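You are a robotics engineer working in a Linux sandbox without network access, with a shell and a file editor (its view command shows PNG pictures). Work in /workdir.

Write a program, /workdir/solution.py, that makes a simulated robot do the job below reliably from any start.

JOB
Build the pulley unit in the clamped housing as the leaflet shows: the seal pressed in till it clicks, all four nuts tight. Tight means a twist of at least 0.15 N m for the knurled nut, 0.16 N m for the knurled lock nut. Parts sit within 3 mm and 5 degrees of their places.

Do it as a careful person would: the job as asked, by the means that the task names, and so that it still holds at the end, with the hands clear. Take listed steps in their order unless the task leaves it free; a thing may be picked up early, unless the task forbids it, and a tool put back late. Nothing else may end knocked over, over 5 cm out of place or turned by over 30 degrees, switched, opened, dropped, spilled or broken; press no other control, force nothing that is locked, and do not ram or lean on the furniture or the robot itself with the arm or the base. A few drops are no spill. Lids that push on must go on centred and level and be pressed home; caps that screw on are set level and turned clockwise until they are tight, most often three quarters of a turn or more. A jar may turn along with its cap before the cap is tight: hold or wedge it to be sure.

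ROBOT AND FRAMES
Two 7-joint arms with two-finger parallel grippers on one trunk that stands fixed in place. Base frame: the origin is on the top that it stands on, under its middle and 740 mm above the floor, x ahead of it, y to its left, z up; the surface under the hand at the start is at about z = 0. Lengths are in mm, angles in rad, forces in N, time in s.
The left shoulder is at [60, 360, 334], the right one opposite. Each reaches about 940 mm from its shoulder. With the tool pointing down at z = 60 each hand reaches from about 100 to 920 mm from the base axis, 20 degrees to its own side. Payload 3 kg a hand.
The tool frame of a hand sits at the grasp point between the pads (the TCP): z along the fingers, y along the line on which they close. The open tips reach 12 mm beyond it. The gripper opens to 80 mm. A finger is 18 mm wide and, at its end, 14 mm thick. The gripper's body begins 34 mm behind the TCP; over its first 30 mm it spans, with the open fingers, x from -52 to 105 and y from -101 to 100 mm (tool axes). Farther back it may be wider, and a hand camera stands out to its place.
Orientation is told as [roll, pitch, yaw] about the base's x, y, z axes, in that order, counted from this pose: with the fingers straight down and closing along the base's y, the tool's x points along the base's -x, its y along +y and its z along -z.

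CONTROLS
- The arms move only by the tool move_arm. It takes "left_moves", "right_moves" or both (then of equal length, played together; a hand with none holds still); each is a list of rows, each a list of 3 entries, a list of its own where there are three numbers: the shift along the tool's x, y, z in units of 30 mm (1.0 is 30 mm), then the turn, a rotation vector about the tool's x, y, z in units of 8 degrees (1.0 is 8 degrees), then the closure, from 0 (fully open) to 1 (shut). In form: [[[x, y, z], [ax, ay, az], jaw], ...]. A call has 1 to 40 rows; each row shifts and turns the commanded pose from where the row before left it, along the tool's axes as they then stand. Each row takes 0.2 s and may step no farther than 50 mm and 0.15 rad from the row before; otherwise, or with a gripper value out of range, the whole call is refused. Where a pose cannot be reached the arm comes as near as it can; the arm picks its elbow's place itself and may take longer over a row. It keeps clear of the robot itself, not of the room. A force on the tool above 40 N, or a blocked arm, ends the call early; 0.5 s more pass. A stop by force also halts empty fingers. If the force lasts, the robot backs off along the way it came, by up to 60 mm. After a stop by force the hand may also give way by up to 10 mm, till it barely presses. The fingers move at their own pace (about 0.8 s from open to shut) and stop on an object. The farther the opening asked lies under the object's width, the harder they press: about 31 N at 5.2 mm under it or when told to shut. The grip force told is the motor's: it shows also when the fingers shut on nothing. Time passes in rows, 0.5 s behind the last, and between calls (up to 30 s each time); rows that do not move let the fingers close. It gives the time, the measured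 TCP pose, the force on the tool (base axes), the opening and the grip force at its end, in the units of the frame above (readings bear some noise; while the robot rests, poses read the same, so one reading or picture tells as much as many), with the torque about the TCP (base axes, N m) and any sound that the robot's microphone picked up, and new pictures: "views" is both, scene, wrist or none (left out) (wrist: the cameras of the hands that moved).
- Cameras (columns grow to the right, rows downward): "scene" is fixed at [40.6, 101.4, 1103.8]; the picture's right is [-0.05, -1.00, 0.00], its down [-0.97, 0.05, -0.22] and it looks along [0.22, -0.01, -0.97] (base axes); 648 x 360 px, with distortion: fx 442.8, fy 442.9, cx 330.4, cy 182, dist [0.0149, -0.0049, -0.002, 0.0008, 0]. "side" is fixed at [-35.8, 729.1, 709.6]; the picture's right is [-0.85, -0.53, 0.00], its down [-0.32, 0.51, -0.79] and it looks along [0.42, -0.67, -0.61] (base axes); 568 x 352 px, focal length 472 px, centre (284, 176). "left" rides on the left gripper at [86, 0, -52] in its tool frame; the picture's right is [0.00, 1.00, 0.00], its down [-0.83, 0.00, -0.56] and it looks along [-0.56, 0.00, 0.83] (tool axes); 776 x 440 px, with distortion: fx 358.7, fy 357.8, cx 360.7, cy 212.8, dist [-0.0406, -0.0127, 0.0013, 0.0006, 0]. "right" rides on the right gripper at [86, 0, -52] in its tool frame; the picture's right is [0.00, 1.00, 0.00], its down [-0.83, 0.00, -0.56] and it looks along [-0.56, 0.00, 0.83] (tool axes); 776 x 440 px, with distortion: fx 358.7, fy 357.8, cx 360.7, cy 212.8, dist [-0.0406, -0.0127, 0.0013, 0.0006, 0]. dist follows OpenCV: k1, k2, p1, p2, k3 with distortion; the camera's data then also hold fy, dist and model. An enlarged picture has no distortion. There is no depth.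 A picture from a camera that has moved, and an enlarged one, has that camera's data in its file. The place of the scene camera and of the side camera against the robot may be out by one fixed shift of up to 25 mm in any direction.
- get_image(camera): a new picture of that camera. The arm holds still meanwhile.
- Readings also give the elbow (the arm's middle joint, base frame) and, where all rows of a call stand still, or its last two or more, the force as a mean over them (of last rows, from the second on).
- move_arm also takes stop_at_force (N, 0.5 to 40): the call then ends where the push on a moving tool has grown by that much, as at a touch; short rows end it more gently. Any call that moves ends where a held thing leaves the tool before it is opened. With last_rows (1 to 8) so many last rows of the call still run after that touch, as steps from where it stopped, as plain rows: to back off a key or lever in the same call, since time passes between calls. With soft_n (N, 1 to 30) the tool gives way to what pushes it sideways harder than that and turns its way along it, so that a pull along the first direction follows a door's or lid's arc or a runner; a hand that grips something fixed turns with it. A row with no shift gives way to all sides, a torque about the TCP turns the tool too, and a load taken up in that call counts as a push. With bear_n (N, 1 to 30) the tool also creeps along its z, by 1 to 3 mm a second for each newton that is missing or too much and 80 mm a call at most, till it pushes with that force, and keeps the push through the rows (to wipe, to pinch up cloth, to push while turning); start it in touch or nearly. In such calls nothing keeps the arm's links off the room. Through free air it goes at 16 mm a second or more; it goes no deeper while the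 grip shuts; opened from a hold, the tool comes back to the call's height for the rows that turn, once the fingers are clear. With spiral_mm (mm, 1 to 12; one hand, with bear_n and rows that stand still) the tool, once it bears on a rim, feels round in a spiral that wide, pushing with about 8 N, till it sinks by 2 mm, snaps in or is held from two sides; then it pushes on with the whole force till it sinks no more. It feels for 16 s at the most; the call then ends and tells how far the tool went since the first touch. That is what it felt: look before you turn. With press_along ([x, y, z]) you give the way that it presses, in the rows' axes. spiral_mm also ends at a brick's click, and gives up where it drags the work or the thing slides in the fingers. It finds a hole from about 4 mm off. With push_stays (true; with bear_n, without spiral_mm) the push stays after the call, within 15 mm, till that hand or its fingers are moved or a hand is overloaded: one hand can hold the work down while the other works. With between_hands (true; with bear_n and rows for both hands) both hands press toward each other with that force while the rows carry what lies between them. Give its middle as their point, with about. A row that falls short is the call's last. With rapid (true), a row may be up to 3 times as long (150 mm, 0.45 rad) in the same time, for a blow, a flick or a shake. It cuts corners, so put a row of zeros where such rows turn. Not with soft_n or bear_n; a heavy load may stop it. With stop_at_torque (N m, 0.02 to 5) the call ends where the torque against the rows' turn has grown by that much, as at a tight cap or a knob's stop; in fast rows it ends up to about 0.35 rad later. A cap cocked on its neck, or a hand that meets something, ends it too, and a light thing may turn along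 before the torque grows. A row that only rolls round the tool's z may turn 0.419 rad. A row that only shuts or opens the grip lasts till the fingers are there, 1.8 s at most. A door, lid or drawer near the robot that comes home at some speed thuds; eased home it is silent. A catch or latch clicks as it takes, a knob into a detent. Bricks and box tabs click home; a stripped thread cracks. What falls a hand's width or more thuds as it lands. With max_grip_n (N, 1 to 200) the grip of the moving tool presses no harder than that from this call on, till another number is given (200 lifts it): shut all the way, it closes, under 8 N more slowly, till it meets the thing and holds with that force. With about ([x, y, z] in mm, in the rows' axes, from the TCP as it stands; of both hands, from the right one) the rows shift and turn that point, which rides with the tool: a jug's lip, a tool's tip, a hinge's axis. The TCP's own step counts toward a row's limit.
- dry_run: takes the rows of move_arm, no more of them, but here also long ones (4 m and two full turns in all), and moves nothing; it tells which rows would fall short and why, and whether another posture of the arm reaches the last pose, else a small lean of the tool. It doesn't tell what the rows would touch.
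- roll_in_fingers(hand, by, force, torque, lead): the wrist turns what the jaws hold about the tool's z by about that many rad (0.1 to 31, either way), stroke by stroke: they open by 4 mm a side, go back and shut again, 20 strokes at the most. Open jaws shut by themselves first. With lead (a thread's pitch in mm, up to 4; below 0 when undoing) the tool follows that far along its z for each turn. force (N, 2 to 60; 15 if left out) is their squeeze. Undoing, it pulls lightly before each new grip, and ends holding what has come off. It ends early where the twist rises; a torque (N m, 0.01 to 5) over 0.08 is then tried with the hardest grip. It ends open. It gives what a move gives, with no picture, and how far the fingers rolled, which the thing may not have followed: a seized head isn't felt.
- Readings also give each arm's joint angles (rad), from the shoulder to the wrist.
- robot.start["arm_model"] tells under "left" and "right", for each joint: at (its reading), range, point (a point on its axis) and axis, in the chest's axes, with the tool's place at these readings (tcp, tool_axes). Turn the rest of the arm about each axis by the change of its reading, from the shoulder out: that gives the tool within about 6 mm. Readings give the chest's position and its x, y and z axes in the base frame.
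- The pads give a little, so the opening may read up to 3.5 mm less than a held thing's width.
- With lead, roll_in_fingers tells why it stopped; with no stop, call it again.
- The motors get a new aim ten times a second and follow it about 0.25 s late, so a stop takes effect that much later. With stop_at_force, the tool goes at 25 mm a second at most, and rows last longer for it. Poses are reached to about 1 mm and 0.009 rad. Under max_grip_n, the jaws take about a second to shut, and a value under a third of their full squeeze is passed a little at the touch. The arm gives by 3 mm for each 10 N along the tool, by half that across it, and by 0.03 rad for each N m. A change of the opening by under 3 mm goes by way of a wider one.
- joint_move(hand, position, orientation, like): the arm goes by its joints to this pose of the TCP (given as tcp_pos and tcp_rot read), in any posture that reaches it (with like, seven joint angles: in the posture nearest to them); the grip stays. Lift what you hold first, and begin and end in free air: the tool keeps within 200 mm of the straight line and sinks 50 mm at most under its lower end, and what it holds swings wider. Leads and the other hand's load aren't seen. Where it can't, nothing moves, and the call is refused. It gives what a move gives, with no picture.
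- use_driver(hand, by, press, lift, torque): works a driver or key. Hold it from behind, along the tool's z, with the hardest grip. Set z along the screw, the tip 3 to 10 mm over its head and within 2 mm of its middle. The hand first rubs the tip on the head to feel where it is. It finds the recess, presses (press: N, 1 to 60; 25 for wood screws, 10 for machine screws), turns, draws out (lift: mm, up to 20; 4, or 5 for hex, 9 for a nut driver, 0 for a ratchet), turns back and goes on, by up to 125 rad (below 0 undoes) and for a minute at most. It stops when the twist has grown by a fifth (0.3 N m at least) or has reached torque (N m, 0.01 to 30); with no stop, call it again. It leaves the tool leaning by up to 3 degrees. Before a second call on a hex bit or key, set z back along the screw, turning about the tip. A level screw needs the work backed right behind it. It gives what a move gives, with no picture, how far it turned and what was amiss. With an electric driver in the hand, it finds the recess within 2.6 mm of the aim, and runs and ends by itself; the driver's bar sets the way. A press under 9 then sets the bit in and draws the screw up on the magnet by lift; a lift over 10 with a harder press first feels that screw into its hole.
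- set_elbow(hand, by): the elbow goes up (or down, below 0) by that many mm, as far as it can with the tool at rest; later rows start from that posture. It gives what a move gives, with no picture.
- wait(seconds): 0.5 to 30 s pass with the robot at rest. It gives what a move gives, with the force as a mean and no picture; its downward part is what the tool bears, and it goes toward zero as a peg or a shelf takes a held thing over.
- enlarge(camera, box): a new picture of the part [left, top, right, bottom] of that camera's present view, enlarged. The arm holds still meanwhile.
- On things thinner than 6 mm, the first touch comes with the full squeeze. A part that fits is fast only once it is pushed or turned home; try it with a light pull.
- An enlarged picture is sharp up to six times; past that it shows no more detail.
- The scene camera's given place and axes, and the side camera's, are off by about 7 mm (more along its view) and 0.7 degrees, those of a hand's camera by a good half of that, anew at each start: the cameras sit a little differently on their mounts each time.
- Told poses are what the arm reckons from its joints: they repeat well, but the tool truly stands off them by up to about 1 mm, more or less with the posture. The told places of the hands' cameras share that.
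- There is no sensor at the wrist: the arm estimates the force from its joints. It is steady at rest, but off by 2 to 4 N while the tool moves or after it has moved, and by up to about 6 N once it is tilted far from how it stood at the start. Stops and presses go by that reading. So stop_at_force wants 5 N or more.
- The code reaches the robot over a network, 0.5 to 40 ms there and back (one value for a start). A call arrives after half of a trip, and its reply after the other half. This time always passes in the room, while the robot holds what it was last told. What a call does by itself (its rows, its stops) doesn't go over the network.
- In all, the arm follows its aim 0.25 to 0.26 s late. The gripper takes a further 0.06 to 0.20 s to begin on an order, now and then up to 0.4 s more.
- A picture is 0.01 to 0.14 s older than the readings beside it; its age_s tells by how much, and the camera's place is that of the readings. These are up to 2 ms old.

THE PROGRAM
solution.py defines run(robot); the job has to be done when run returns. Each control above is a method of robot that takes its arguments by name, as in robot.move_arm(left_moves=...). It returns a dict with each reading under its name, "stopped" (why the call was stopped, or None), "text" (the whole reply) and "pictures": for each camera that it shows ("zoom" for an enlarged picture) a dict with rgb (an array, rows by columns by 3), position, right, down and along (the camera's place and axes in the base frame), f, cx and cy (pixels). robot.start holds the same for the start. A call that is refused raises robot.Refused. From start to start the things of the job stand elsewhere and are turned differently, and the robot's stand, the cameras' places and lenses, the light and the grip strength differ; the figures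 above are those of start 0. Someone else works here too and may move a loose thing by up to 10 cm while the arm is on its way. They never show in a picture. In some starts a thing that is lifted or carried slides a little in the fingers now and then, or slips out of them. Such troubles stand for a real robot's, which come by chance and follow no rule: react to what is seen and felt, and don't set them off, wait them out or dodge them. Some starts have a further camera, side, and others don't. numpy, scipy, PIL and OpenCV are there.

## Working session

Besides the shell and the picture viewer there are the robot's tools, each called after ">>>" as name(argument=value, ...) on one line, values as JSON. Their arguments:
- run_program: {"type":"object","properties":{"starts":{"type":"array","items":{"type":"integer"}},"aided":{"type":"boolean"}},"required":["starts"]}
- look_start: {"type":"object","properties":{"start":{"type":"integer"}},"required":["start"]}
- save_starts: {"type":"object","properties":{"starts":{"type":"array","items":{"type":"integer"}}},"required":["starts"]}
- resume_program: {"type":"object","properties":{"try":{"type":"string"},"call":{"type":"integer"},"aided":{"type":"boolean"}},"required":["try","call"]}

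Start 0 reads:
t: 0.0
left_tcp_pos: [444.3, 470.4, 342.9]
left_tcp_rot: [0.0, 0.0, 0.0]
left_ft_force: [0.0, 0.0, 0.0]
left_ft_torque: [0.0, 0.0, 0.0]
left_width: 79.9
left_grasp_force: 0.0
left_joint angles: [-0.265, -0.463, -0.014, 2.512, -0.007, 1.093, -0.274]
left_elbow: [-4.9, 344.1, 653.8]
right_tcp_pos: [558.2, -47.0, 351.2]
right_tcp_rot: [0.0, -0.002, 0.0]
right_ft_force: [0.0, 0.0, 0.0]
right_ft_torque: [0.0, 0.0, 0.0]
right_width: 79.9
right_grasp_force: 0.1
right_joint angles: [0.478, 0.108, 0.087, 1.883, -0.01, 1.15, 0.569]
right_elbow: [159.0, -300.9, 638.9]
chest position: [0.2, -0.0, 334.0]
chest axes: [[1.0, -0.0002, 0.0], [0.0002, 1.0, 0.0], [0.0, 0.0, 1.0]]
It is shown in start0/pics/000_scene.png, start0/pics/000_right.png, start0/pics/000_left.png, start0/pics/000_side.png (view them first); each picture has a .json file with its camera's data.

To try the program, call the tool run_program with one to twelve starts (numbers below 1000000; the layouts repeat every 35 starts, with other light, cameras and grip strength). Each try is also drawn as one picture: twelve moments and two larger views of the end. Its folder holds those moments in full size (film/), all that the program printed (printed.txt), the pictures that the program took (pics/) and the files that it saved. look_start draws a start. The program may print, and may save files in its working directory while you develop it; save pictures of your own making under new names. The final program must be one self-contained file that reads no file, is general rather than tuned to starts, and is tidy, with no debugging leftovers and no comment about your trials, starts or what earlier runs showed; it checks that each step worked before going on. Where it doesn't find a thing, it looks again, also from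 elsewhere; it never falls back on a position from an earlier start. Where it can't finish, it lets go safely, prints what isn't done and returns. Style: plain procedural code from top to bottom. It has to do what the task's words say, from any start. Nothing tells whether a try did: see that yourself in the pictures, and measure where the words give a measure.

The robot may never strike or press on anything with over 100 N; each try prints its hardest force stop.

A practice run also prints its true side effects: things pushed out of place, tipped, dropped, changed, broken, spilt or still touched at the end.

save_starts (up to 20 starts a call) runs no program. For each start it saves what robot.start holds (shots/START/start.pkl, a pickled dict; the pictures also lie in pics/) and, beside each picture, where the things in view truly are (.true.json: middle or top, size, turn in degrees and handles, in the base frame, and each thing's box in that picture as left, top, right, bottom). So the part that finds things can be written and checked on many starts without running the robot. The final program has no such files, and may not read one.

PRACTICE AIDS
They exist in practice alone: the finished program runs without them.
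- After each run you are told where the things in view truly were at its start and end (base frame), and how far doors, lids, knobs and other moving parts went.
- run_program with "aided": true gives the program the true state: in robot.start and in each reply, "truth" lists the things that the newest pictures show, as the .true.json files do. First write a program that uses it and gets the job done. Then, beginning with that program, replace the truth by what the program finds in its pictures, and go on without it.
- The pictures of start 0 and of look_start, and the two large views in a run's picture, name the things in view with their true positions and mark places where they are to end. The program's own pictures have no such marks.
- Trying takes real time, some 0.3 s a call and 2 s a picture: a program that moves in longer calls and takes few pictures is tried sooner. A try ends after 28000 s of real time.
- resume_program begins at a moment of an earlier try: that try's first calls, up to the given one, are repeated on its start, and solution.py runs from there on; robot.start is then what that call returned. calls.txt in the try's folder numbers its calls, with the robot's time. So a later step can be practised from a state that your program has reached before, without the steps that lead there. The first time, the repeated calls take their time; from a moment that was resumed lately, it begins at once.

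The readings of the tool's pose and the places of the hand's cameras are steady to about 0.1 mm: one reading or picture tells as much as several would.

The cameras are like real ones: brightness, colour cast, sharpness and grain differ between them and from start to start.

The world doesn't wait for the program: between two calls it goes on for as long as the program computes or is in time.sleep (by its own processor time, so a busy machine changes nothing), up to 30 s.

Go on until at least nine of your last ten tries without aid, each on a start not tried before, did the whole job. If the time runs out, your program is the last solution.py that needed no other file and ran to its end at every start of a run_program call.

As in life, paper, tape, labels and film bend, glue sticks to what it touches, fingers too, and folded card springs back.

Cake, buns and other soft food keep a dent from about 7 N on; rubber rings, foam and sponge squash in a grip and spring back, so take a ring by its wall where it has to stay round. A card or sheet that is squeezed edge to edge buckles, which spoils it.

```bash
cd /workdir; ls -laR . | head -60; cat start0/pics/*.json; nproc; free -g; python3 -V
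```

```text
.:
total 16
drwxr-xr-x  4 agent agent 4096 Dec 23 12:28 .
drwxr-xr-x 22 root  root  4096 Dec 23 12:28 ..
drwxr-xr-x  2 agent agent 4096 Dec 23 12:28 pics
drwxr-xr-x  3 agent agent 4096 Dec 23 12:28 start0

./pics:
total 8
drwxr-xr-x 2 agent agent 4096 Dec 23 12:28 .
drwxr-xr-x 4 agent agent 4096 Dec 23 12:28 ..

./start0:
total 12
drwxr-xr-x 3 agent agent 4096 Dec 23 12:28 .
drwxr-xr-x 4 agent agent 4096 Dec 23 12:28 ..
drwxr-xr-x 2 agent agent 4096 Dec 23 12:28 pics

./start0/pics:
total 1540
drwxr-xr-x 2 agent agent   4096 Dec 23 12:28 .
drwxr-xr-x 3 agent agent   4096 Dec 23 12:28 ..
-rw-r--r-- 1 agent agent    272 Jan  1  1970 000_left.json
-rw-r--r-- 1 agent agent 399485 Jan  1  1970 000_left.png
-rw-r--r-- 1 agent agent    272 Jan  1  1970 000_right.json
-rw-r--r-- 1 agent agent 484636 Jan  1  1970 000_right.png
-rw-r--r-- 1 agent agent    273 Jan  1  1970 000_scene.json
-rw-r--r-- 1 agent agent 349343 Jan  1  1970 000_scene.png
-rw-r--r-- 1 agent agent    195 Jan  1  1970 000_side.json
-rw-r--r-- 1 agent agent 310056 Jan  1  1970 000_side.png
{"position": [357.4, 471.2, 395.1], "right": [0.0003, 1.0, -0.0024], "down": [0.8268, 0.0011, 0.5624], "along": [0.5624, -0.0022, -0.8268], "f": 358.7, "cx": 360.7, "cy": 212.8, "fy": 357.8, "dist": [-0.0406, -0.0127, 0.0013, 0.0006, 0], "model": "radial", "age_s": 0.023}{"position": [471.3, -46.4, 402.1], "right": [0.0003, 1.0, -0.0019], "down": [0.8261, 0.0008, 0.5634], "along": [0.5634, -0.0018, -0.8262], "f": 358.7, "cx": 360.7, "cy": 212.8, "fy": 357.8, "dist": [-0.0406, -0.0127, 0.0013, 0.0006, 0], "model": "radial", "age_s": 0.024}{"position": [40.6, 101.4, 1103.8], "right": [-0.053, -0.9986, 0.0], "down": [-0.9733, 0.0516, -0.2234], "along": [0.2231, -0.0118, -0.9747], "f": 442.8, "cx": 330.4, "cy": 182.0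, "fy": 442.9, "dist": [0.0149, -0.0049, -0.002, 0.0008, 0], "model": "radial", "age_s": 0.043}{"position": [-35.8, 729.1, 709.6], "right": [-0.847, -0.5315, 0.0], "down": [-0.3228, 0.5144, -0.7944], "along": [0.4223, -0.6729, -0.6073], "f": 471.5, "cx": 284.0, "cy": 176.0, "age_s": 0.023}2
               total        used        free      shared  buff/cache   available
Mem:               3           0           3           0           0           3
Swap:              0           0           0
Python 3.13.15
```

View /workdir/start0/pics/000_scene.png

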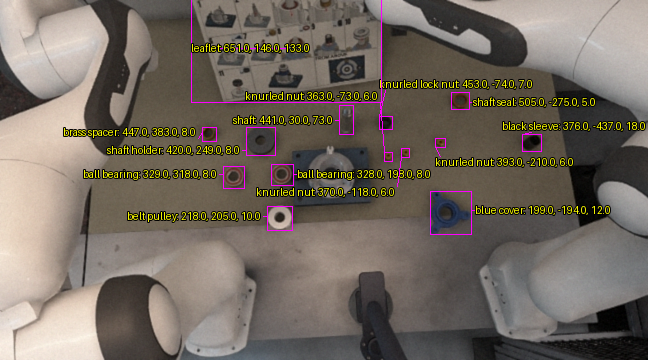

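View /workdir/start0/pics/000_right.png

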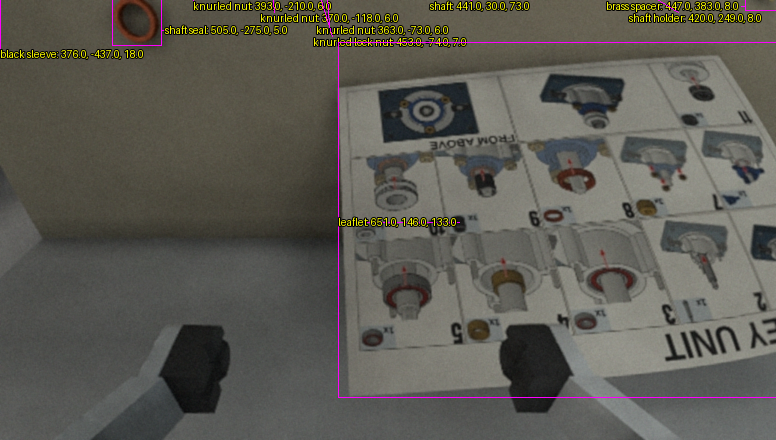

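View /workdir/start0/pics/000_left.png

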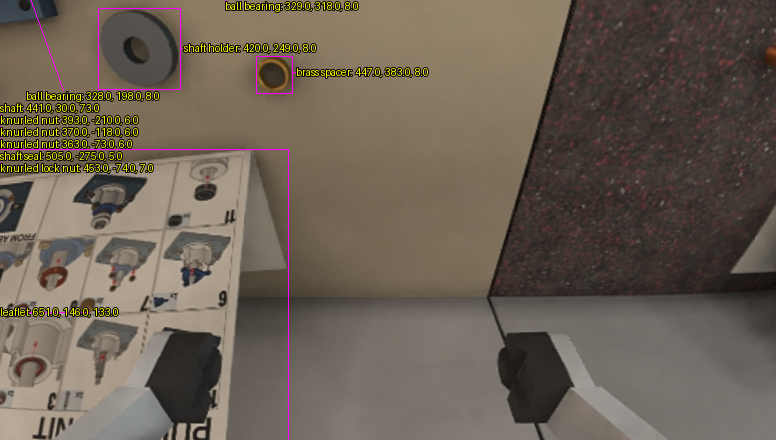

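View /workdir/start0/pics/000_side.png

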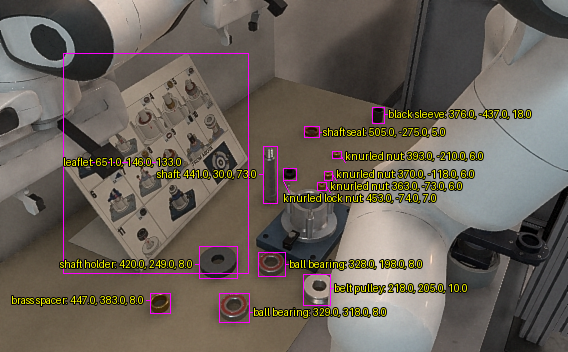

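>>> save_starts(starts=[0,1,2,3,4,5,6,7,8,9,10,11,12,13,14,15,16,17,18,19])

```text
shots/0: start.pkl, pics/000_scene.true.json, pics/000_right.true.json, pics/000_left.true.json, pics/000_side.true.json
shots/1: start.pkl, pics/000_scene.true.json, pics/000_right.true.json, pics/000_left.true.json, pics/000_side.true.json
shots/2: start.pkl, pics/000_scene.true.json, pics/000_right.true.json, pics/000_left.true.json, pics/000_side.true.json
shots/3: start.pkl, pics/000_scene.true.json, pics/000_right.true.json, pics/000_left.true.json, pics/000_side.true.json
shots/4: start.pkl, pics/000_scene.true.json, pics/000_right.true.json, pics/000_left.true.json, pics/000_side.true.json
shots/5: start.pkl, pics/000_scene.true.json, pics/000_right.true.json, pics/000_left.true.json, pics/000_side.true.json
shots/6: start.pkl, pics/000_scene.true.json, pics/000_right.true.json, pics/000_left.true.json, pics/000_side.true.json
shots/7: start.pkl, pics/000_scene.true.json, pics/000_right.true.json, pics/000_left.true.json, pics/000_side.true.json
shots/8: start.pkl, pics/000_scene.true.json, pics/000_right.true.json, pics/000_left.true.json, pics/000_side.true.json
shots/9: start.pkl, pics/000_scene.true.json, pics/000_right.true.json, pics/000_left.true.json, pics/000_side.true.json
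shots/10: start.pkl, pics/000_scene.true.json, pics/000_right.true.json, pics/000_left.true.json, pics/000_side.true.json
shots/11: start.pkl, pics/000_scene.true.json, pics/000_right.true.json, pics/000_left.true.json, pics/000_side.true.json
shots/12: start.pkl, pics/000_scene.true.json, pics/000_right.true.json, pics/000_left.true.json, pics/000_side.true.json
shots/13: start.pkl, pics/000_scene.true.json, pics/000_right.true.json, pics/000_left.true.json, pics/000_side.true.json
shots/14: start.pkl, pics/000_scene.true.json, pics/000_right.true.json, pics/000_left.true.json, pics/000_side.true.json
shots/15: start.pkl, pics/000_scene.true.json, pics/000_right.true.json, pics/000_left.true.json, pics/000_side.true.json
shots/16: start.pkl, pics/000_scene.true.json, pics/000_right.true.json, pics/000_left.true.json, pics/000_side.true.json
shots/17: start.pkl, pics/000_scene.true.json, pics/000_right.true.json, pics/000_left.true.json, pics/000_side.true.json
shots/18: start.pkl, pics/000_scene.true.json, pics/000_right.true.json, pics/000_left.true.json, pics/000_side.true.json
shots/19: start.pkl, pics/000_scene.true.json, pics/000_right.true.json, pics/000_left.true.json, pics/000_side.true.json
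```

```bash
cd /workdir; ls -R shots | head -40; cat shots/0/pics/*scene*.true.json; pip list 2>/dev/null
```

```text
shots:
0
1
10
11
12
13
14
15
16
17
18
19
2
3
4
5
6
7
8
9

shots/0:
pics
start.pkl

shots/0/pics:
000_left.json
000_left.png
000_left.true.json
000_right.json
000_right.png
000_right.true.json
000_scene.json
000_scene.png
000_scene.true.json
000_side.json
000_side.png
000_side.true.json

{"time_s": 0.0, "things": [{"name": "shaft", "centre": [441.0, 30.0, 73.0], "size": [32.0, 32.0, 146.0], "yaw": -3.0, "tilt": 0, "foot_top_z": [0.0, 146.0], "box": [339, 105, 353, 134]}, {"name": "ball bearing", "centre": [328.0, 198.0, 8.0], "size": [52.0, 52.0, 15.0], "yaw": 32.0, "tilt": 0, "foot_top_z": [0.0, 15.0], "box": [271, 164, 293, 185]}, {"name": "ball bearing", "centre": [329.0, 318.0, 8.0], "size": [52.0, 52.0, 15.0], "yaw": -62.0, "tilt": 0, "foot_top_z": [0.0, 15.0], "box": [223, 166, 244, 188]}, {"name": "brass spacer", "centre": [447.0, 383.0, 8.0], "size": [33.0, 33.0, 16.0], "yaw": -171.0, "tilt": 0, "foot_top_z": [0.0, 16.0], "box": [202, 127, 216, 141]}, {"name": "blue cover", "centre": [199.0, -194.0, 12.0], "size": [107.0, 96.0, 24.0], "yaw": 51.0, "tilt": 0, "foot_top_z": [0.0, 24.0], "box": [430, 191, 471, 234]}, {"name": "black sleeve", "centre": [376.0, -437.0, 18.0], "size": [31.0, 31.0, 36.0], "yaw": 154.0, "tilt": 0, "foot_top_z": [0.0, 36.0], "box": [522, 134, 541, 151]}, {"name": "belt pulley", "centre": [218.0, 205.0, 10.0], "size": [58.0, 58.0, 20.0], "yaw": 134.0, "tilt": 0, "foot_top_z": [0.0, 20.0], "box": [267, 206, 292, 230]}, {"name": "knurled nut", "centre": [393.0, -210.0, 6.0], "size": [20.0, 20.0, 12.0], "yaw": 105.0, "tilt": 0, "foot_top_z": [0.0, 12.0], "box": [435, 138, 445, 147]}, {"name": "knurled nut", "centre": [370.0,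 -118.0, 6.0], "size": [20.0, 20.0, 12.0], "yaw": 27.0, "tilt": 0, "foot_top_z": [0.0, 12.0], "box": [401, 148, 409, 157]}, {"name": "knurled nut", "centre": [363.0, -73.0, 6.0], "size": [20.0, 20.0, 12.0], "yaw": 175.0, "tilt": 0, "foot_top_z": [0.0, 12.0], "box": [384, 152, 392, 161]}, {"name": "shaft seal", "centre": [505.0, -275.0, 5.0], "size": [42.0, 42.0, 10.0], "yaw": 173.0, "tilt": 0, "foot_top_z": [0.0, 10.0], "box": [451, 92, 469, 109]}, {"name": "knurled lock nut", "centre": [453.0, -74.0, 7.0], "size": [32.0, 32.0, 14.0], "yaw": -37.0, "tilt": 0, "foot_top_z": [0.0, 14.0], "box": [379, 116, 392, 129]}, {"name": "leaflet", "centre": [651.0, 146.0, 133.0], "size": [420.0, 193.0, 265.0], "yaw": -84.0, "tilt": 0, "foot_top_z": [0.0, 265.0], "box": [191, -3, 381, 102]}, {"name": "shaft holder", "centre": [420.0, 249.0, 8.0], "size": [72.0, 72.0, 16.0], "yaw": -90.0, "tilt": 0, "foot_top_z": [0.0, 16.0], "box": [246, 127, 275, 155]}]}
```

>>> save_starts(starts=[20,21,22,23,24,25,26,27,28,29,30,31,32,33,34,35,36,37,38,39])

```text
shots/20: start.pkl, pics/000_scene.true.json, pics/000_right.true.json, pics/000_left.true.json, pics/000_side.true.json
shots/21: start.pkl, pics/000_scene.true.json, pics/000_right.true.json, pics/000_left.true.json, pics/000_side.true.json
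shots/22: start.pkl, pics/000_scene.true.json, pics/000_right.true.json, pics/000_left.true.json, pics/000_side.true.json
shots/23: start.pkl, pics/000_scene.true.json, pics/000_right.true.json, pics/000_left.true.json, pics/000_side.true.json
shots/24: start.pkl, pics/000_scene.true.json, pics/000_right.true.json, pics/000_left.true.json, pics/000_side.true.json
shots/25: start.pkl, pics/000_scene.true.json, pics/000_right.true.json, pics/000_left.true.json, pics/000_side.true.json
shots/26: start.pkl, pics/000_scene.true.json, pics/000_right.true.json, pics/000_left.true.json, pics/000_side.true.json
shots/27: start.pkl, pics/000_scene.true.json, pics/000_right.true.json, pics/000_left.true.json, pics/000_side.true.json
shots/28: start.pkl, pics/000_scene.true.json, pics/000_right.true.json, pics/000_left.true.json, pics/000_side.true.json
shots/29: start.pkl, pics/000_scene.true.json, pics/000_right.true.json, pics/000_left.true.json, pics/000_side.true.json
shots/30: start.pkl, pics/000_scene.true.json, pics/000_right.true.json, pics/000_left.true.json, pics/000_side.true.json
shots/31: start.pkl, pics/000_scene.true.json, pics/000_right.true.json, pics/000_left.true.json, pics/000_side.true.json
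shots/32: start.pkl, pics/000_scene.true.json, pics/000_right.true.json, pics/000_left.true.json, pics/000_side.true.json
shots/33: start.pkl, pics/000_scene.true.json, pics/000_right.true.json, pics/000_left.true.json, pics/000_side.true.json
shots/34: start.pkl, pics/000_scene.true.json, pics/000_right.true.json, pics/000_left.true.json, pics/000_side.true.json
shots/35: start.pkl, pics/000_scene.true.json, pics/000_right.true.json, pics/000_left.true.json, pics/000_side.true.json
shots/36: start.pkl, pics/000_scene.true.json, pics/000_right.true.json, pics/000_left.true.json, pics/000_side.true.json
shots/37: start.pkl, pics/000_scene.true.json, pics/000_right.true.json, pics/000_left.true.json, pics/000_side.true.json
shots/38: start.pkl, pics/000_scene.true.json, pics/000_right.true.json, pics/000_left.true.json, pics/000_side.true.json
shots/39: start.pkl, pics/000_scene.true.json, pics/000_right.true.json, pics/000_left.true.json, pics/000_side.true.json
```

```bash
cd /workdir; python3 -c "
import pickle,pprint,numpy as np
d=pickle.load(open('shots/0/start.pkl','rb'))
for k,v in d.items():
    if k=='pictures':
        for c,p in v.items(): print(c,{a:(b if a!='rgb' else b.shape) for a,b in p.items()})
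    else: print(k,repr(v)[:3000])
"; python3 -c "
import cv2,scipy,numpy,PIL;print(cv2.__version__,scipy.__version__,numpy.__version__,PIL.__version__)"; ls $(python3 -c "import numpy,os;print(os.path.dirname(os.path.dirname(numpy.__file__)))"); which gcc cc g++
```

```text
stopped None
text 't: 0.0\nleft_tcp_pos: [444.3, 470.4, 342.9]\nleft_tcp_rot: [0.0, 0.0, 0.0]\nleft_ft_force: [0.0, 0.0, 0.0]\nleft_ft_torque: [0.0, 0.0, 0.0]\nleft_width: 79.9\nleft_grasp_force: 0.0\nleft_joint angles: [-0.265, -0.463, -0.014, 2.512, -0.007, 1.093, -0.274]\nleft_elbow: [-4.9, 344.1, 653.8]\nright_tcp_pos: [558.2, -47.0, 351.2]\nright_tcp_rot: [0.0, -0.002, 0.0]\nright_ft_force: [0.0, 0.0, 0.0]\nright_ft_torque: [0.0, 0.0, 0.0]\nright_width: 79.9\nright_grasp_force: 0.1\nright_joint angles: [0.478, 0.108, 0.087, 1.883, -0.01, 1.15, 0.569]\nright_elbow: [159.0, -300.9, 638.9]\nchest position: [0.2, -0.0, 334.0]\nchest axes: [[1.0, -0.0002, 0.0], [0.0002, 1.0, 0.0], [0.0, 0.0, 1.0]]'
t 0.0
left_tcp_pos [444.3, 470.4, 342.9]
left_tcp_rot [0.0, 0.0, 0.0]
left_ft_force [0.0, 0.0, 0.0]
left_ft_torque [0.0, 0.0, 0.0]
left_width 79.9
left_grasp_force 0.0
left_joint angles [-0.265, -0.463, -0.014, 2.512, -0.007, 1.093, -0.274]
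left_elbow [-4.9, 344.1, 653.8]
right_tcp_pos [558.2, -47.0, 351.2]
right_tcp_rot [0.0, -0.002, 0.0]
right_ft_force [0.0, 0.0, 0.0]
right_ft_torque [0.0, 0.0, 0.0]
right_width 79.9
right_grasp_force 0.1
right_joint angles [0.478, 0.108, 0.087, 1.883, -0.01, 1.15, 0.569]
right_elbow [159.0, -300.9, 638.9]
chest position [0.2, -0.0, 334.0]
chest axes [[1.0, -0.0002, 0.0], [0.0002, 1.0, 0.0], [0.0, 0.0, 1.0]]
scene {'position': array([  40.6,  101.4, 1103.8]), 'right': array([-0.053 , -0.9986,  0.    ]), 'down': array([-0.9733,  0.0516, -0.2234]), 'along': array([ 0.2231, -0.0118, -0.9747]), 'f': 442.8, 'cx': 330.4, 'cy': 182.0, 'fy': 442.9, 'dist': array([ 0.0149, -0.0049, -0.002 ,  0.0008,  0.    ]), 'model': 'radial', 'age_s': 0.043, 'rgb': (360, 648, 3)}
right {'position': array([471.3, -46.4, 402.1]), 'right': array([ 3.0e-04,  1.0e+00, -1.9e-03]), 'down': array([8.261e-01, 8.000e-04, 5.634e-01]), 'along': array([ 0.5634, -0.0018, -0.8262]), 'f': 358.7, 'cx': 360.7, 'cy': 212.8, 'fy': 357.8, 'dist': array([-0.0406, -0.0127,  0.0013,  0.0006,  0.    ]), 'model': 'radial', 'age_s': 0.024, 'rgb': (440, 776, 3)}
left {'position': array([357.4, 471.2, 395.1]), 'right': array([ 3.0e-04,  1.0e+00, -2.4e-03]), 'down': array([0.8268, 0.0011, 0.5624]), 'along': array([ 0.5624, -0.0022, -0.8268]), 'f': 358.7, 'cx': 360.7, 'cy': 212.8, 'fy': 357.8, 'dist': array([-0.0406, -0.0127,  0.0013,  0.0006,  0.    ]), 'model': 'radial', 'age_s': 0.023, 'rgb': (440, 776, 3)}
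side {'position': array([-35.8, 729.1, 709.6]), 'right': array([-0.847 , -0.5315,  0.    ]), 'down': array([-0.3228,  0.5144, -0.7944]), 'along': array([ 0.4223, -0.6729, -0.6073]), 'f': 471.5, 'cx': 284.0, 'cy': 176.0, 'age_s': 0.023, 'rgb': (352, 568, 3)}
arm_model {'left': {'at': [-0.26494, -0.46216, -0.01379, 2.51153, -0.00698, 1.09205, -0.27471], 'range': [[-2.86234, 2.86234], [-1.72788, 1.72788], [-2.86234, 2.86234], [0.10472, 3.03687], [-2.86234, 2.86234], [-0.57596, 3.12414], [-3.64774, 2.07694]], 'point': [[60.0, 360.0, 0.0], [60.0, 360.0, 0.0], [-76.0, 323.1, 282.9], [-5.0, 343.5, 319.7], [359.5, 446.7, 216.1], [359.5, 446.7, 216.1], [444.2, 470.5, 109.1]], 'axis': [[0.0, 0.0, -1.0], [-0.2619, 0.9651, 0.0], [0.4304, 0.1168, -0.8951], [-0.2738, 0.9618, -0.0062], [-0.8545, -0.2403, 0.4605], [-0.2707, 0.9627, 0.0], [-0.0001, -0.0001, 1.0]], 'slides': [False, False, False, False, False, False, False], 'tcp': [444.2, 470.5, 9.1], 'tool_axes': [[-1.0, 0.0005, -0.0001], [0.0005, 1.0, 0.0001], [0.0001, 0.0001, -1.0]]}, 'right': {'at': [0.4777, 0.10734, 0.08674, 1.88408, -0.01047, 1.1493, 0.56863], 'range': [[-2.86234, 2.86234], [-1.72788, 1.72788], [-2.86234, 2.86234], [0.10472, 3.03687], [-2.86234, 2.86234], [-0.57596, 3.12414], [-3.64774, 2.07694]], 'point': [[60.0, -360.0, 0.0], [60.0, -360.0, 0.0], [90.1, -344.4, 314.2], [159.4, -300.5, 305.4], [483.7, -94.5, 224.1], [483.7, -94.5, 224.1], [558.0, -47.1, 117.2]], 'axis': [[0.0, 0.0, 1.0], [-0.4597, 0.8881, 0.0], [0.0952, 0.0493, 0.9942], [-0.5345, 0.8451, 0.0093], [0.7696, 0.4913, -0.4079], [-0.5382, 0.8428, -0.0003], [0.0012, 0.0004, -1.0]], 'slides': [False, False, False, False, False, False, False], 'tcp': [558.1, -47.0, 17.2], 'tool_axes': [[-1.0, 0.0003, -0.0012], [0.0003, 1.0, 0.0004], [0.0012, 0.0004, -1.0]]}}
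4.12.0 1.16.1 2.3.5 12.3.0
OpenGL
PIL
__pycache__
absl
absl_py-2.2.2.dist-info
etils
etils-1.12.0.dist-info
fsspec
fsspec-2024.12.0.dist-info
glfw
glfw-2.10.0.dist-info
importlib_resources
importlib_resources-6.4.4.dist-info
mujoco
mujoco-3.10.0.dist-info
mujoco.libs
numpy
numpy-2.3.5.dist-info
numpy.libs
pillow-12.3.0.dist-info
pillow.libs
pyopengl-3.1.10.dist-info
scipy
scipy-1.16.1.dist-info
scipy.libs
typing_extensions-4.15.0.dist-info
typing_extensions.py
zipp
zipp-3.21.0.dist-infowhich: no gcc in (/usr/local/sbin:/usr/local/bin:/usr/sbin:/usr/bin:/sbin:/bin)
which: no cc in (/usr/local/sbin:/usr/local/bin:/usr/sbin:/usr/bin:/sbin:/bin)
which: no g++ in (/usr/local/sbin:/usr/local/bin:/usr/sbin:/usr/bin:/sbin:/bin)
```

```bash
cd /workdir; mkdir -p tmp; python3 -c "
import pickle,json,numpy as np,cv2
ims=[]
for s in range(40):
    d=pickle.load(open(f'shots/{s}/start.pkl','rb'))
    p=d['pictures']
    print(s,{k:(v['rgb'].shape[:2],v['f']) for k,v in p.items()},p['scene']['position'],d['left_tcp_pos'],d['right_tcp_pos'],d['chest position'])
    im=cv2.resize(p['scene']['rgb'][:,:,::-1],(648,360))
    cv2.putText(im,str(s),(5,25),0,1,(0,255,255),2)
    ims.append(im)
for k in range(0,36,9):
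    cv2.imwrite(f'tmp/m{k}.png',np.vstack([np.hstack(ims[k+i*3:k+i*3+3]) for i in range(3)]))
"
```

```text
0 {'scene': ((360, 648), 442.8), 'right': ((440, 776), 358.7), 'left': ((440, 776), 358.7), 'side': ((352, 568), 471.5)} [  40.6  101.4 1103.8] [444.3, 470.4, 342.9] [558.2, -47.0, 351.2] [0.2, -0.0, 334.0]
1 {'scene': ((360, 648), 484.9), 'right': ((440, 776), 358.7), 'left': ((440, 776), 358.7), 'side': ((352, 568), 334.5)} [ -99.6   -3.6 1071.8] [569.9, 70.3, 309.5] [426.7, -345.6, 384.2] [0.1, 0.0, 333.9]
2 {'scene': ((360, 648), 484.9), 'right': ((440, 776), 358.7), 'left': ((440, 776), 358.7), 'side': ((352, 568), 483.6)} [ -65.6   62.3 1058.6] [462.2, 301.2, 293.9] [593.0, -61.8, 300.5] [-0.0, 0.0, 334.1]
3 {'scene': ((360, 648), 478.4), 'right': ((440, 776), 358.7), 'left': ((440, 776), 358.7), 'side': ((352, 568), 412.3)} [ -92.7  -48.5 1064. ] [626.9, 112.1, 344.6] [416.3, -362.4, 393.9] [-0.1, 0.2, 333.9]
4 {'scene': ((360, 648), 442.7), 'right': ((440, 776), 358.7), 'left': ((440, 776), 358.7), 'side': ((352, 568), 375.6)} [  29.4  109.4 1061.6] [480.8, 340.2, 345.6] [658.8, -162.3, 289.8] [0.1, -0.1, 334.0]
5 {'scene': ((360, 648), 484.9), 'right': ((440, 776), 358.7), 'left': ((440, 776), 358.7), 'side': ((352, 568), 425.7)} [ 135.8  -59.2 1047.8] [521.2, 322.4, 302.5] [632.3, -138.6, 330.1] [-0.1, -0.2, 334.2]
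6 {'scene': ((360, 648), 479.2), 'right': ((440, 776), 358.7), 'left': ((440, 776), 358.7), 'side': ((352, 568), 360.0)} [  10.    38.  1128.7] [483.5, 295.3, 322.5] [491.0, -162.2, 384.0] [-0.1, 0.2, 334.0]
7 {'scene': ((360, 648), 484.9), 'right': ((440, 776), 358.7), 'left': ((440, 776), 358.7), 'side': ((352, 568), 367.0)} [-110.2   30.3 1068.5] [453.3, 496.0, 390.6] [547.2, -64.0, 307.2] [0.2, -0.0, 334.0]
8 {'scene': ((360, 648), 422.5), 'right': ((440, 776), 358.7), 'left': ((440, 776), 358.7), 'side': ((352, 568), 441.7)} [  23.3  -14.5 1100.1] [452.7, 253.7, 387.9] [530.3, -177.7, 389.0] [0.0, -0.2, 333.9]
9 {'scene': ((360, 648), 484.9), 'right': ((440, 776), 358.7), 'left': ((440, 776), 358.7), 'side': ((352, 568), 378.2)} [  98.8  100.8 1108.5] [467.3, 420.5, 318.7] [527.8, -31.9, 336.3] [0.2, 0.1, 334.1]
10 {'scene': ((360, 648), 404.3), 'right': ((440, 776), 358.7), 'left': ((440, 776), 358.7), 'side': ((352, 568), 439.1)} [ -84.1  136.2 1145.1] [492.8, 485.0, 287.1] [641.8, -82.5, 293.2] [-0.0, 0.2, 334.1]
11 {'scene': ((360, 648), 438.4), 'right': ((440, 776), 358.7), 'left': ((440, 776), 358.7), 'side': ((352, 568), 459.9)} [ 132.7    4.7 1132.6] [547.5, 240.7, 304.1] [623.7, -147.1, 319.2] [0.0, -0.1, 333.9]
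12 {'scene': ((360, 648), 484.9), 'right': ((440, 776), 358.7), 'left': ((440, 776), 358.7), 'side': ((352, 568), 347.9)} [  57.8  106.2 1100.6] [466.3, 423.0, 336.6] [483.7, -35.7, 393.1] [-0.0, 0.1, 334.1]
13 {'scene': ((360, 648), 484.9), 'right': ((440, 776), 358.7), 'left': ((440, 776), 358.7), 'side': ((352, 568), 457.4)} [ -20.8   59.3 1214.7] [566.6, 260.1, 377.9] [536.7, -210.2, 345.8] [0.1, -0.1, 334.0]
14 {'scene': ((360, 648), 484.9), 'right': ((440, 776), 358.7), 'left': ((440, 776), 358.7), 'side': ((352, 568), 434.1)} [  44.6  127.1 1101.9] [434.2, 512.8, 293.5] [484.8, 25.7, 384.1] [0.1, -0.1, 334.0]
15 {'scene': ((360, 648), 484.9), 'right': ((440, 776), 358.7), 'left': ((440, 776), 358.7), 'side': ((352, 568), 483.6)} [ -83.3  140.2 1349.1] [487.8, 354.8, 293.2] [679.7, -134.2, 357.4] [-0.0, 0.0, 334.0]
16 {'scene': ((360, 648), 484.9), 'right': ((440, 776), 358.7), 'left': ((440, 776), 358.7), 'side': ((352, 568), 419.8)} [  69.    44.5 1058.6] [599.2, 277.6, 357.8] [460.6, -279.0, 322.1] [-0.1, -0.0, 334.0]
17 {'scene': ((360, 648), 265.9), 'right': ((440, 776), 358.7), 'left': ((440, 776), 358.7), 'side': ((352, 568), 407.1)} [-92.7 -13.8 856.8] [452.3, 250.4, 368.4] [510.3, -168.1, 319.9] [-0.1, -0.1, 334.0]
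18 {'scene': ((360, 648), 418.9), 'right': ((440, 776), 358.7), 'left': ((440, 776), 358.7), 'side': ((352, 568), 430.6)} [  14.3   15.3 1112.7] [545.2, 303.6, 392.0] [567.4, -190.6, 392.8] [0.1, -0.0, 334.1]
19 {'scene': ((360, 648), 394.9), 'right': ((440, 776), 358.7), 'left': ((440, 776), 358.7), 'side': ((352, 568), 461.6)} [ 111.4  -35.4 1110.6] [467.6, 328.4, 315.0] [631.3, -122.7, 325.4] [-0.0, -0.0, 333.9]
20 {'scene': ((360, 648), 484.9), 'right': ((440, 776), 358.7), 'left': ((440, 776), 358.7), 'side': ((352, 568), 412.0)} [  58.4   24.6 1052.6] [541.9, 334.5, 366.0] [548.1, -227.8, 316.6] [0.1, 0.1, 333.9]
21 {'scene': ((360, 648), 484.9), 'right': ((440, 776), 358.7), 'left': ((440, 776), 358.7), 'side': ((352, 568), 337.5)} [  94.7   -1.5 1105.5] [518.4, 369.6, 333.7] [636.2, -175.1, 388.8] [-0.0, 0.0, 334.1]
22 {'scene': ((360, 648), 484.9), 'right': ((440, 776), 358.7), 'left': ((440, 776), 358.7), 'side': ((352, 568), 378.1)} [ 4.9000e+00 -8.0000e-01  1.0486e+03] [613.9, 214.9, 300.4] [474.6, -210.5, 333.1] [-0.0, -0.1, 333.9]
23 {'scene': ((360, 648), 415.0), 'right': ((440, 776), 358.7), 'left': ((440, 776), 358.7), 'side': ((352, 568), 483.6)} [  88.5   84.9 1111.3] [534.6, 207.2, 372.3] [513.0, -215.3, 320.2] [-0.2, 0.1, 333.9]
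24 {'scene': ((360, 648), 288.3), 'right': ((440, 776), 358.7), 'left': ((440, 776), 358.7), 'side': ((352, 568), 418.2)} [-83.2 -11.4 863.2] [517.2, 95.4, 360.3] [528.5, -316.7, 305.1] [-0.1, -0.0, 333.9]
25 {'scene': ((360, 648), 405.3), 'right': ((440, 776), 358.7), 'left': ((440, 776), 358.7), 'side': ((352, 568), 426.7)} [   1.1   46.9 1061.4] [416.3, 460.7, 384.6] [512.4, 73.7, 355.1] [0.2, 0.0, 333.9]
26 {'scene': ((360, 648), 436.8), 'right': ((440, 776), 358.7), 'left': ((440, 776), 358.7), 'side': ((352, 568), 483.6)} [ -78.3  144.2 1111.8] [489.6, 435.5, 297.3] [529.2, -106.5, 324.9] [0.2, 0.0, 334.0]
27 {'scene': ((360, 648), 369.1), 'right': ((440, 776), 358.7), 'left': ((440, 776), 358.7), 'side': ((352, 568), 483.6)} [  67.2  -27.  1044.1] [496.8, 315.4, 348.6] [626.9, -120.5, 391.2] [-0.1, 0.2, 334.2]
28 {'scene': ((360, 648), 484.9), 'right': ((440, 776), 358.7), 'left': ((440, 776), 358.7), 'side': ((352, 568), 326.8)} [   3.5   89.6 1126.5] [535.7, 442.6, 375.5] [497.1, -134.1, 389.7] [0.2, 0.0, 334.0]
29 {'scene': ((360, 648), 484.9), 'right': ((440, 776), 358.7), 'left': ((440, 776), 358.7), 'side': ((352, 568), 453.6)} [ -99.8   17.8 1064.1] [479.6, 341.7, 346.5] [537.1, -161.8, 324.6] [0.0, 0.1, 334.2]
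30 {'scene': ((360, 648), 413.4), 'right': ((440, 776), 358.7), 'left': ((440, 776), 358.7), 'side': ((352, 568), 332.3)} [  60.6  -32.4 1086.1] [576.4, 231.6, 362.5] [496.7, -265.0, 285.1] [-0.0, -0.1, 334.0]
31 {'scene': ((360, 648), 400.1), 'right': ((440, 776), 358.7), 'left': ((440, 776), 358.7), 'side': ((352, 568), 354.7)} [  68.8    7.6 1129.4] [481.7, 326.9, 386.4] [649.3, -125.4, 318.6] [0.1, 0.0, 333.9]
32 {'scene': ((360, 648), 483.9), 'right': ((440, 776), 358.7), 'left': ((440, 776), 358.7), 'side': ((352, 568), 433.8)} [ 157.6  -27.3 1098.2] [547.5, 301.5, 316.7] [611.0, -148.8, 307.9] [-0.1, 0.1, 333.8]
33 {'scene': ((360, 648), 484.9), 'right': ((440, 776), 358.7), 'left': ((440, 776), 358.7), 'side': ((352, 568), 413.9)} [ 115.    54.4 1079.9] [538.3, 316.0, 332.2] [570.8, -81.7, 338.6] [0.1, 0.2, 334.0]
34 {'scene': ((360, 648), 473.9), 'right': ((440, 776), 358.7), 'left': ((440, 776), 358.7), 'side': ((352, 568), 315.0)} [-194.5  106.3 1343.2] [549.5, 40.7, 317.7] [400.9, -394.5, 317.3] [-0.0, 0.1, 333.8]
35 {'scene': ((360, 648), 459.0), 'right': ((440, 776), 358.7), 'left': ((440, 776), 358.7), 'side': ((352, 568), 345.0)} [ -72.6  104.7 1078.6] [512.6, 468.7, 290.0] [576.5, -23.4, 293.3] [-0.0, -0.1, 334.2]
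36 {'scene': ((360, 648), 439.4), 'right': ((440, 776), 358.7), 'left': ((440, 776), 358.7), 'side': ((352, 568), 365.7)} [ -30.3   54.4 1089.9] [535.5, 85.1, 360.0] [509.6, -351.9, 367.3] [-0.2, -0.1, 334.1]
37 {'scene': ((360, 648), 484.9), 'right': ((440, 776), 358.7), 'left': ((440, 776), 358.7), 'side': ((352, 568), 373.2)} [ -57.   117.9 1054.9] [496.3, 409.3, 364.0] [553.6, -84.7, 288.0] [-0.1, -0.1, 334.0]
38 {'scene': ((360, 648), 484.9), 'right': ((440, 776), 358.7), 'left': ((440, 776), 358.7), 'side': ((352, 568), 472.0)} [  60.7 -147.8 1130.1] [594.5, 86.7, 305.8] [480.2, -403.7, 340.1] [-0.0, -0.1, 334.1]
39 {'scene': ((360, 648), 472.4), 'right': ((440, 776), 358.7), 'left': ((440, 776), 358.7), 'side': ((352, 568), 367.0)} [  84.    45.1 1097.1] [539.9, 309.9, 386.5] [570.4, -197.4, 309.6] [-0.0, 0.1, 334.1]
```

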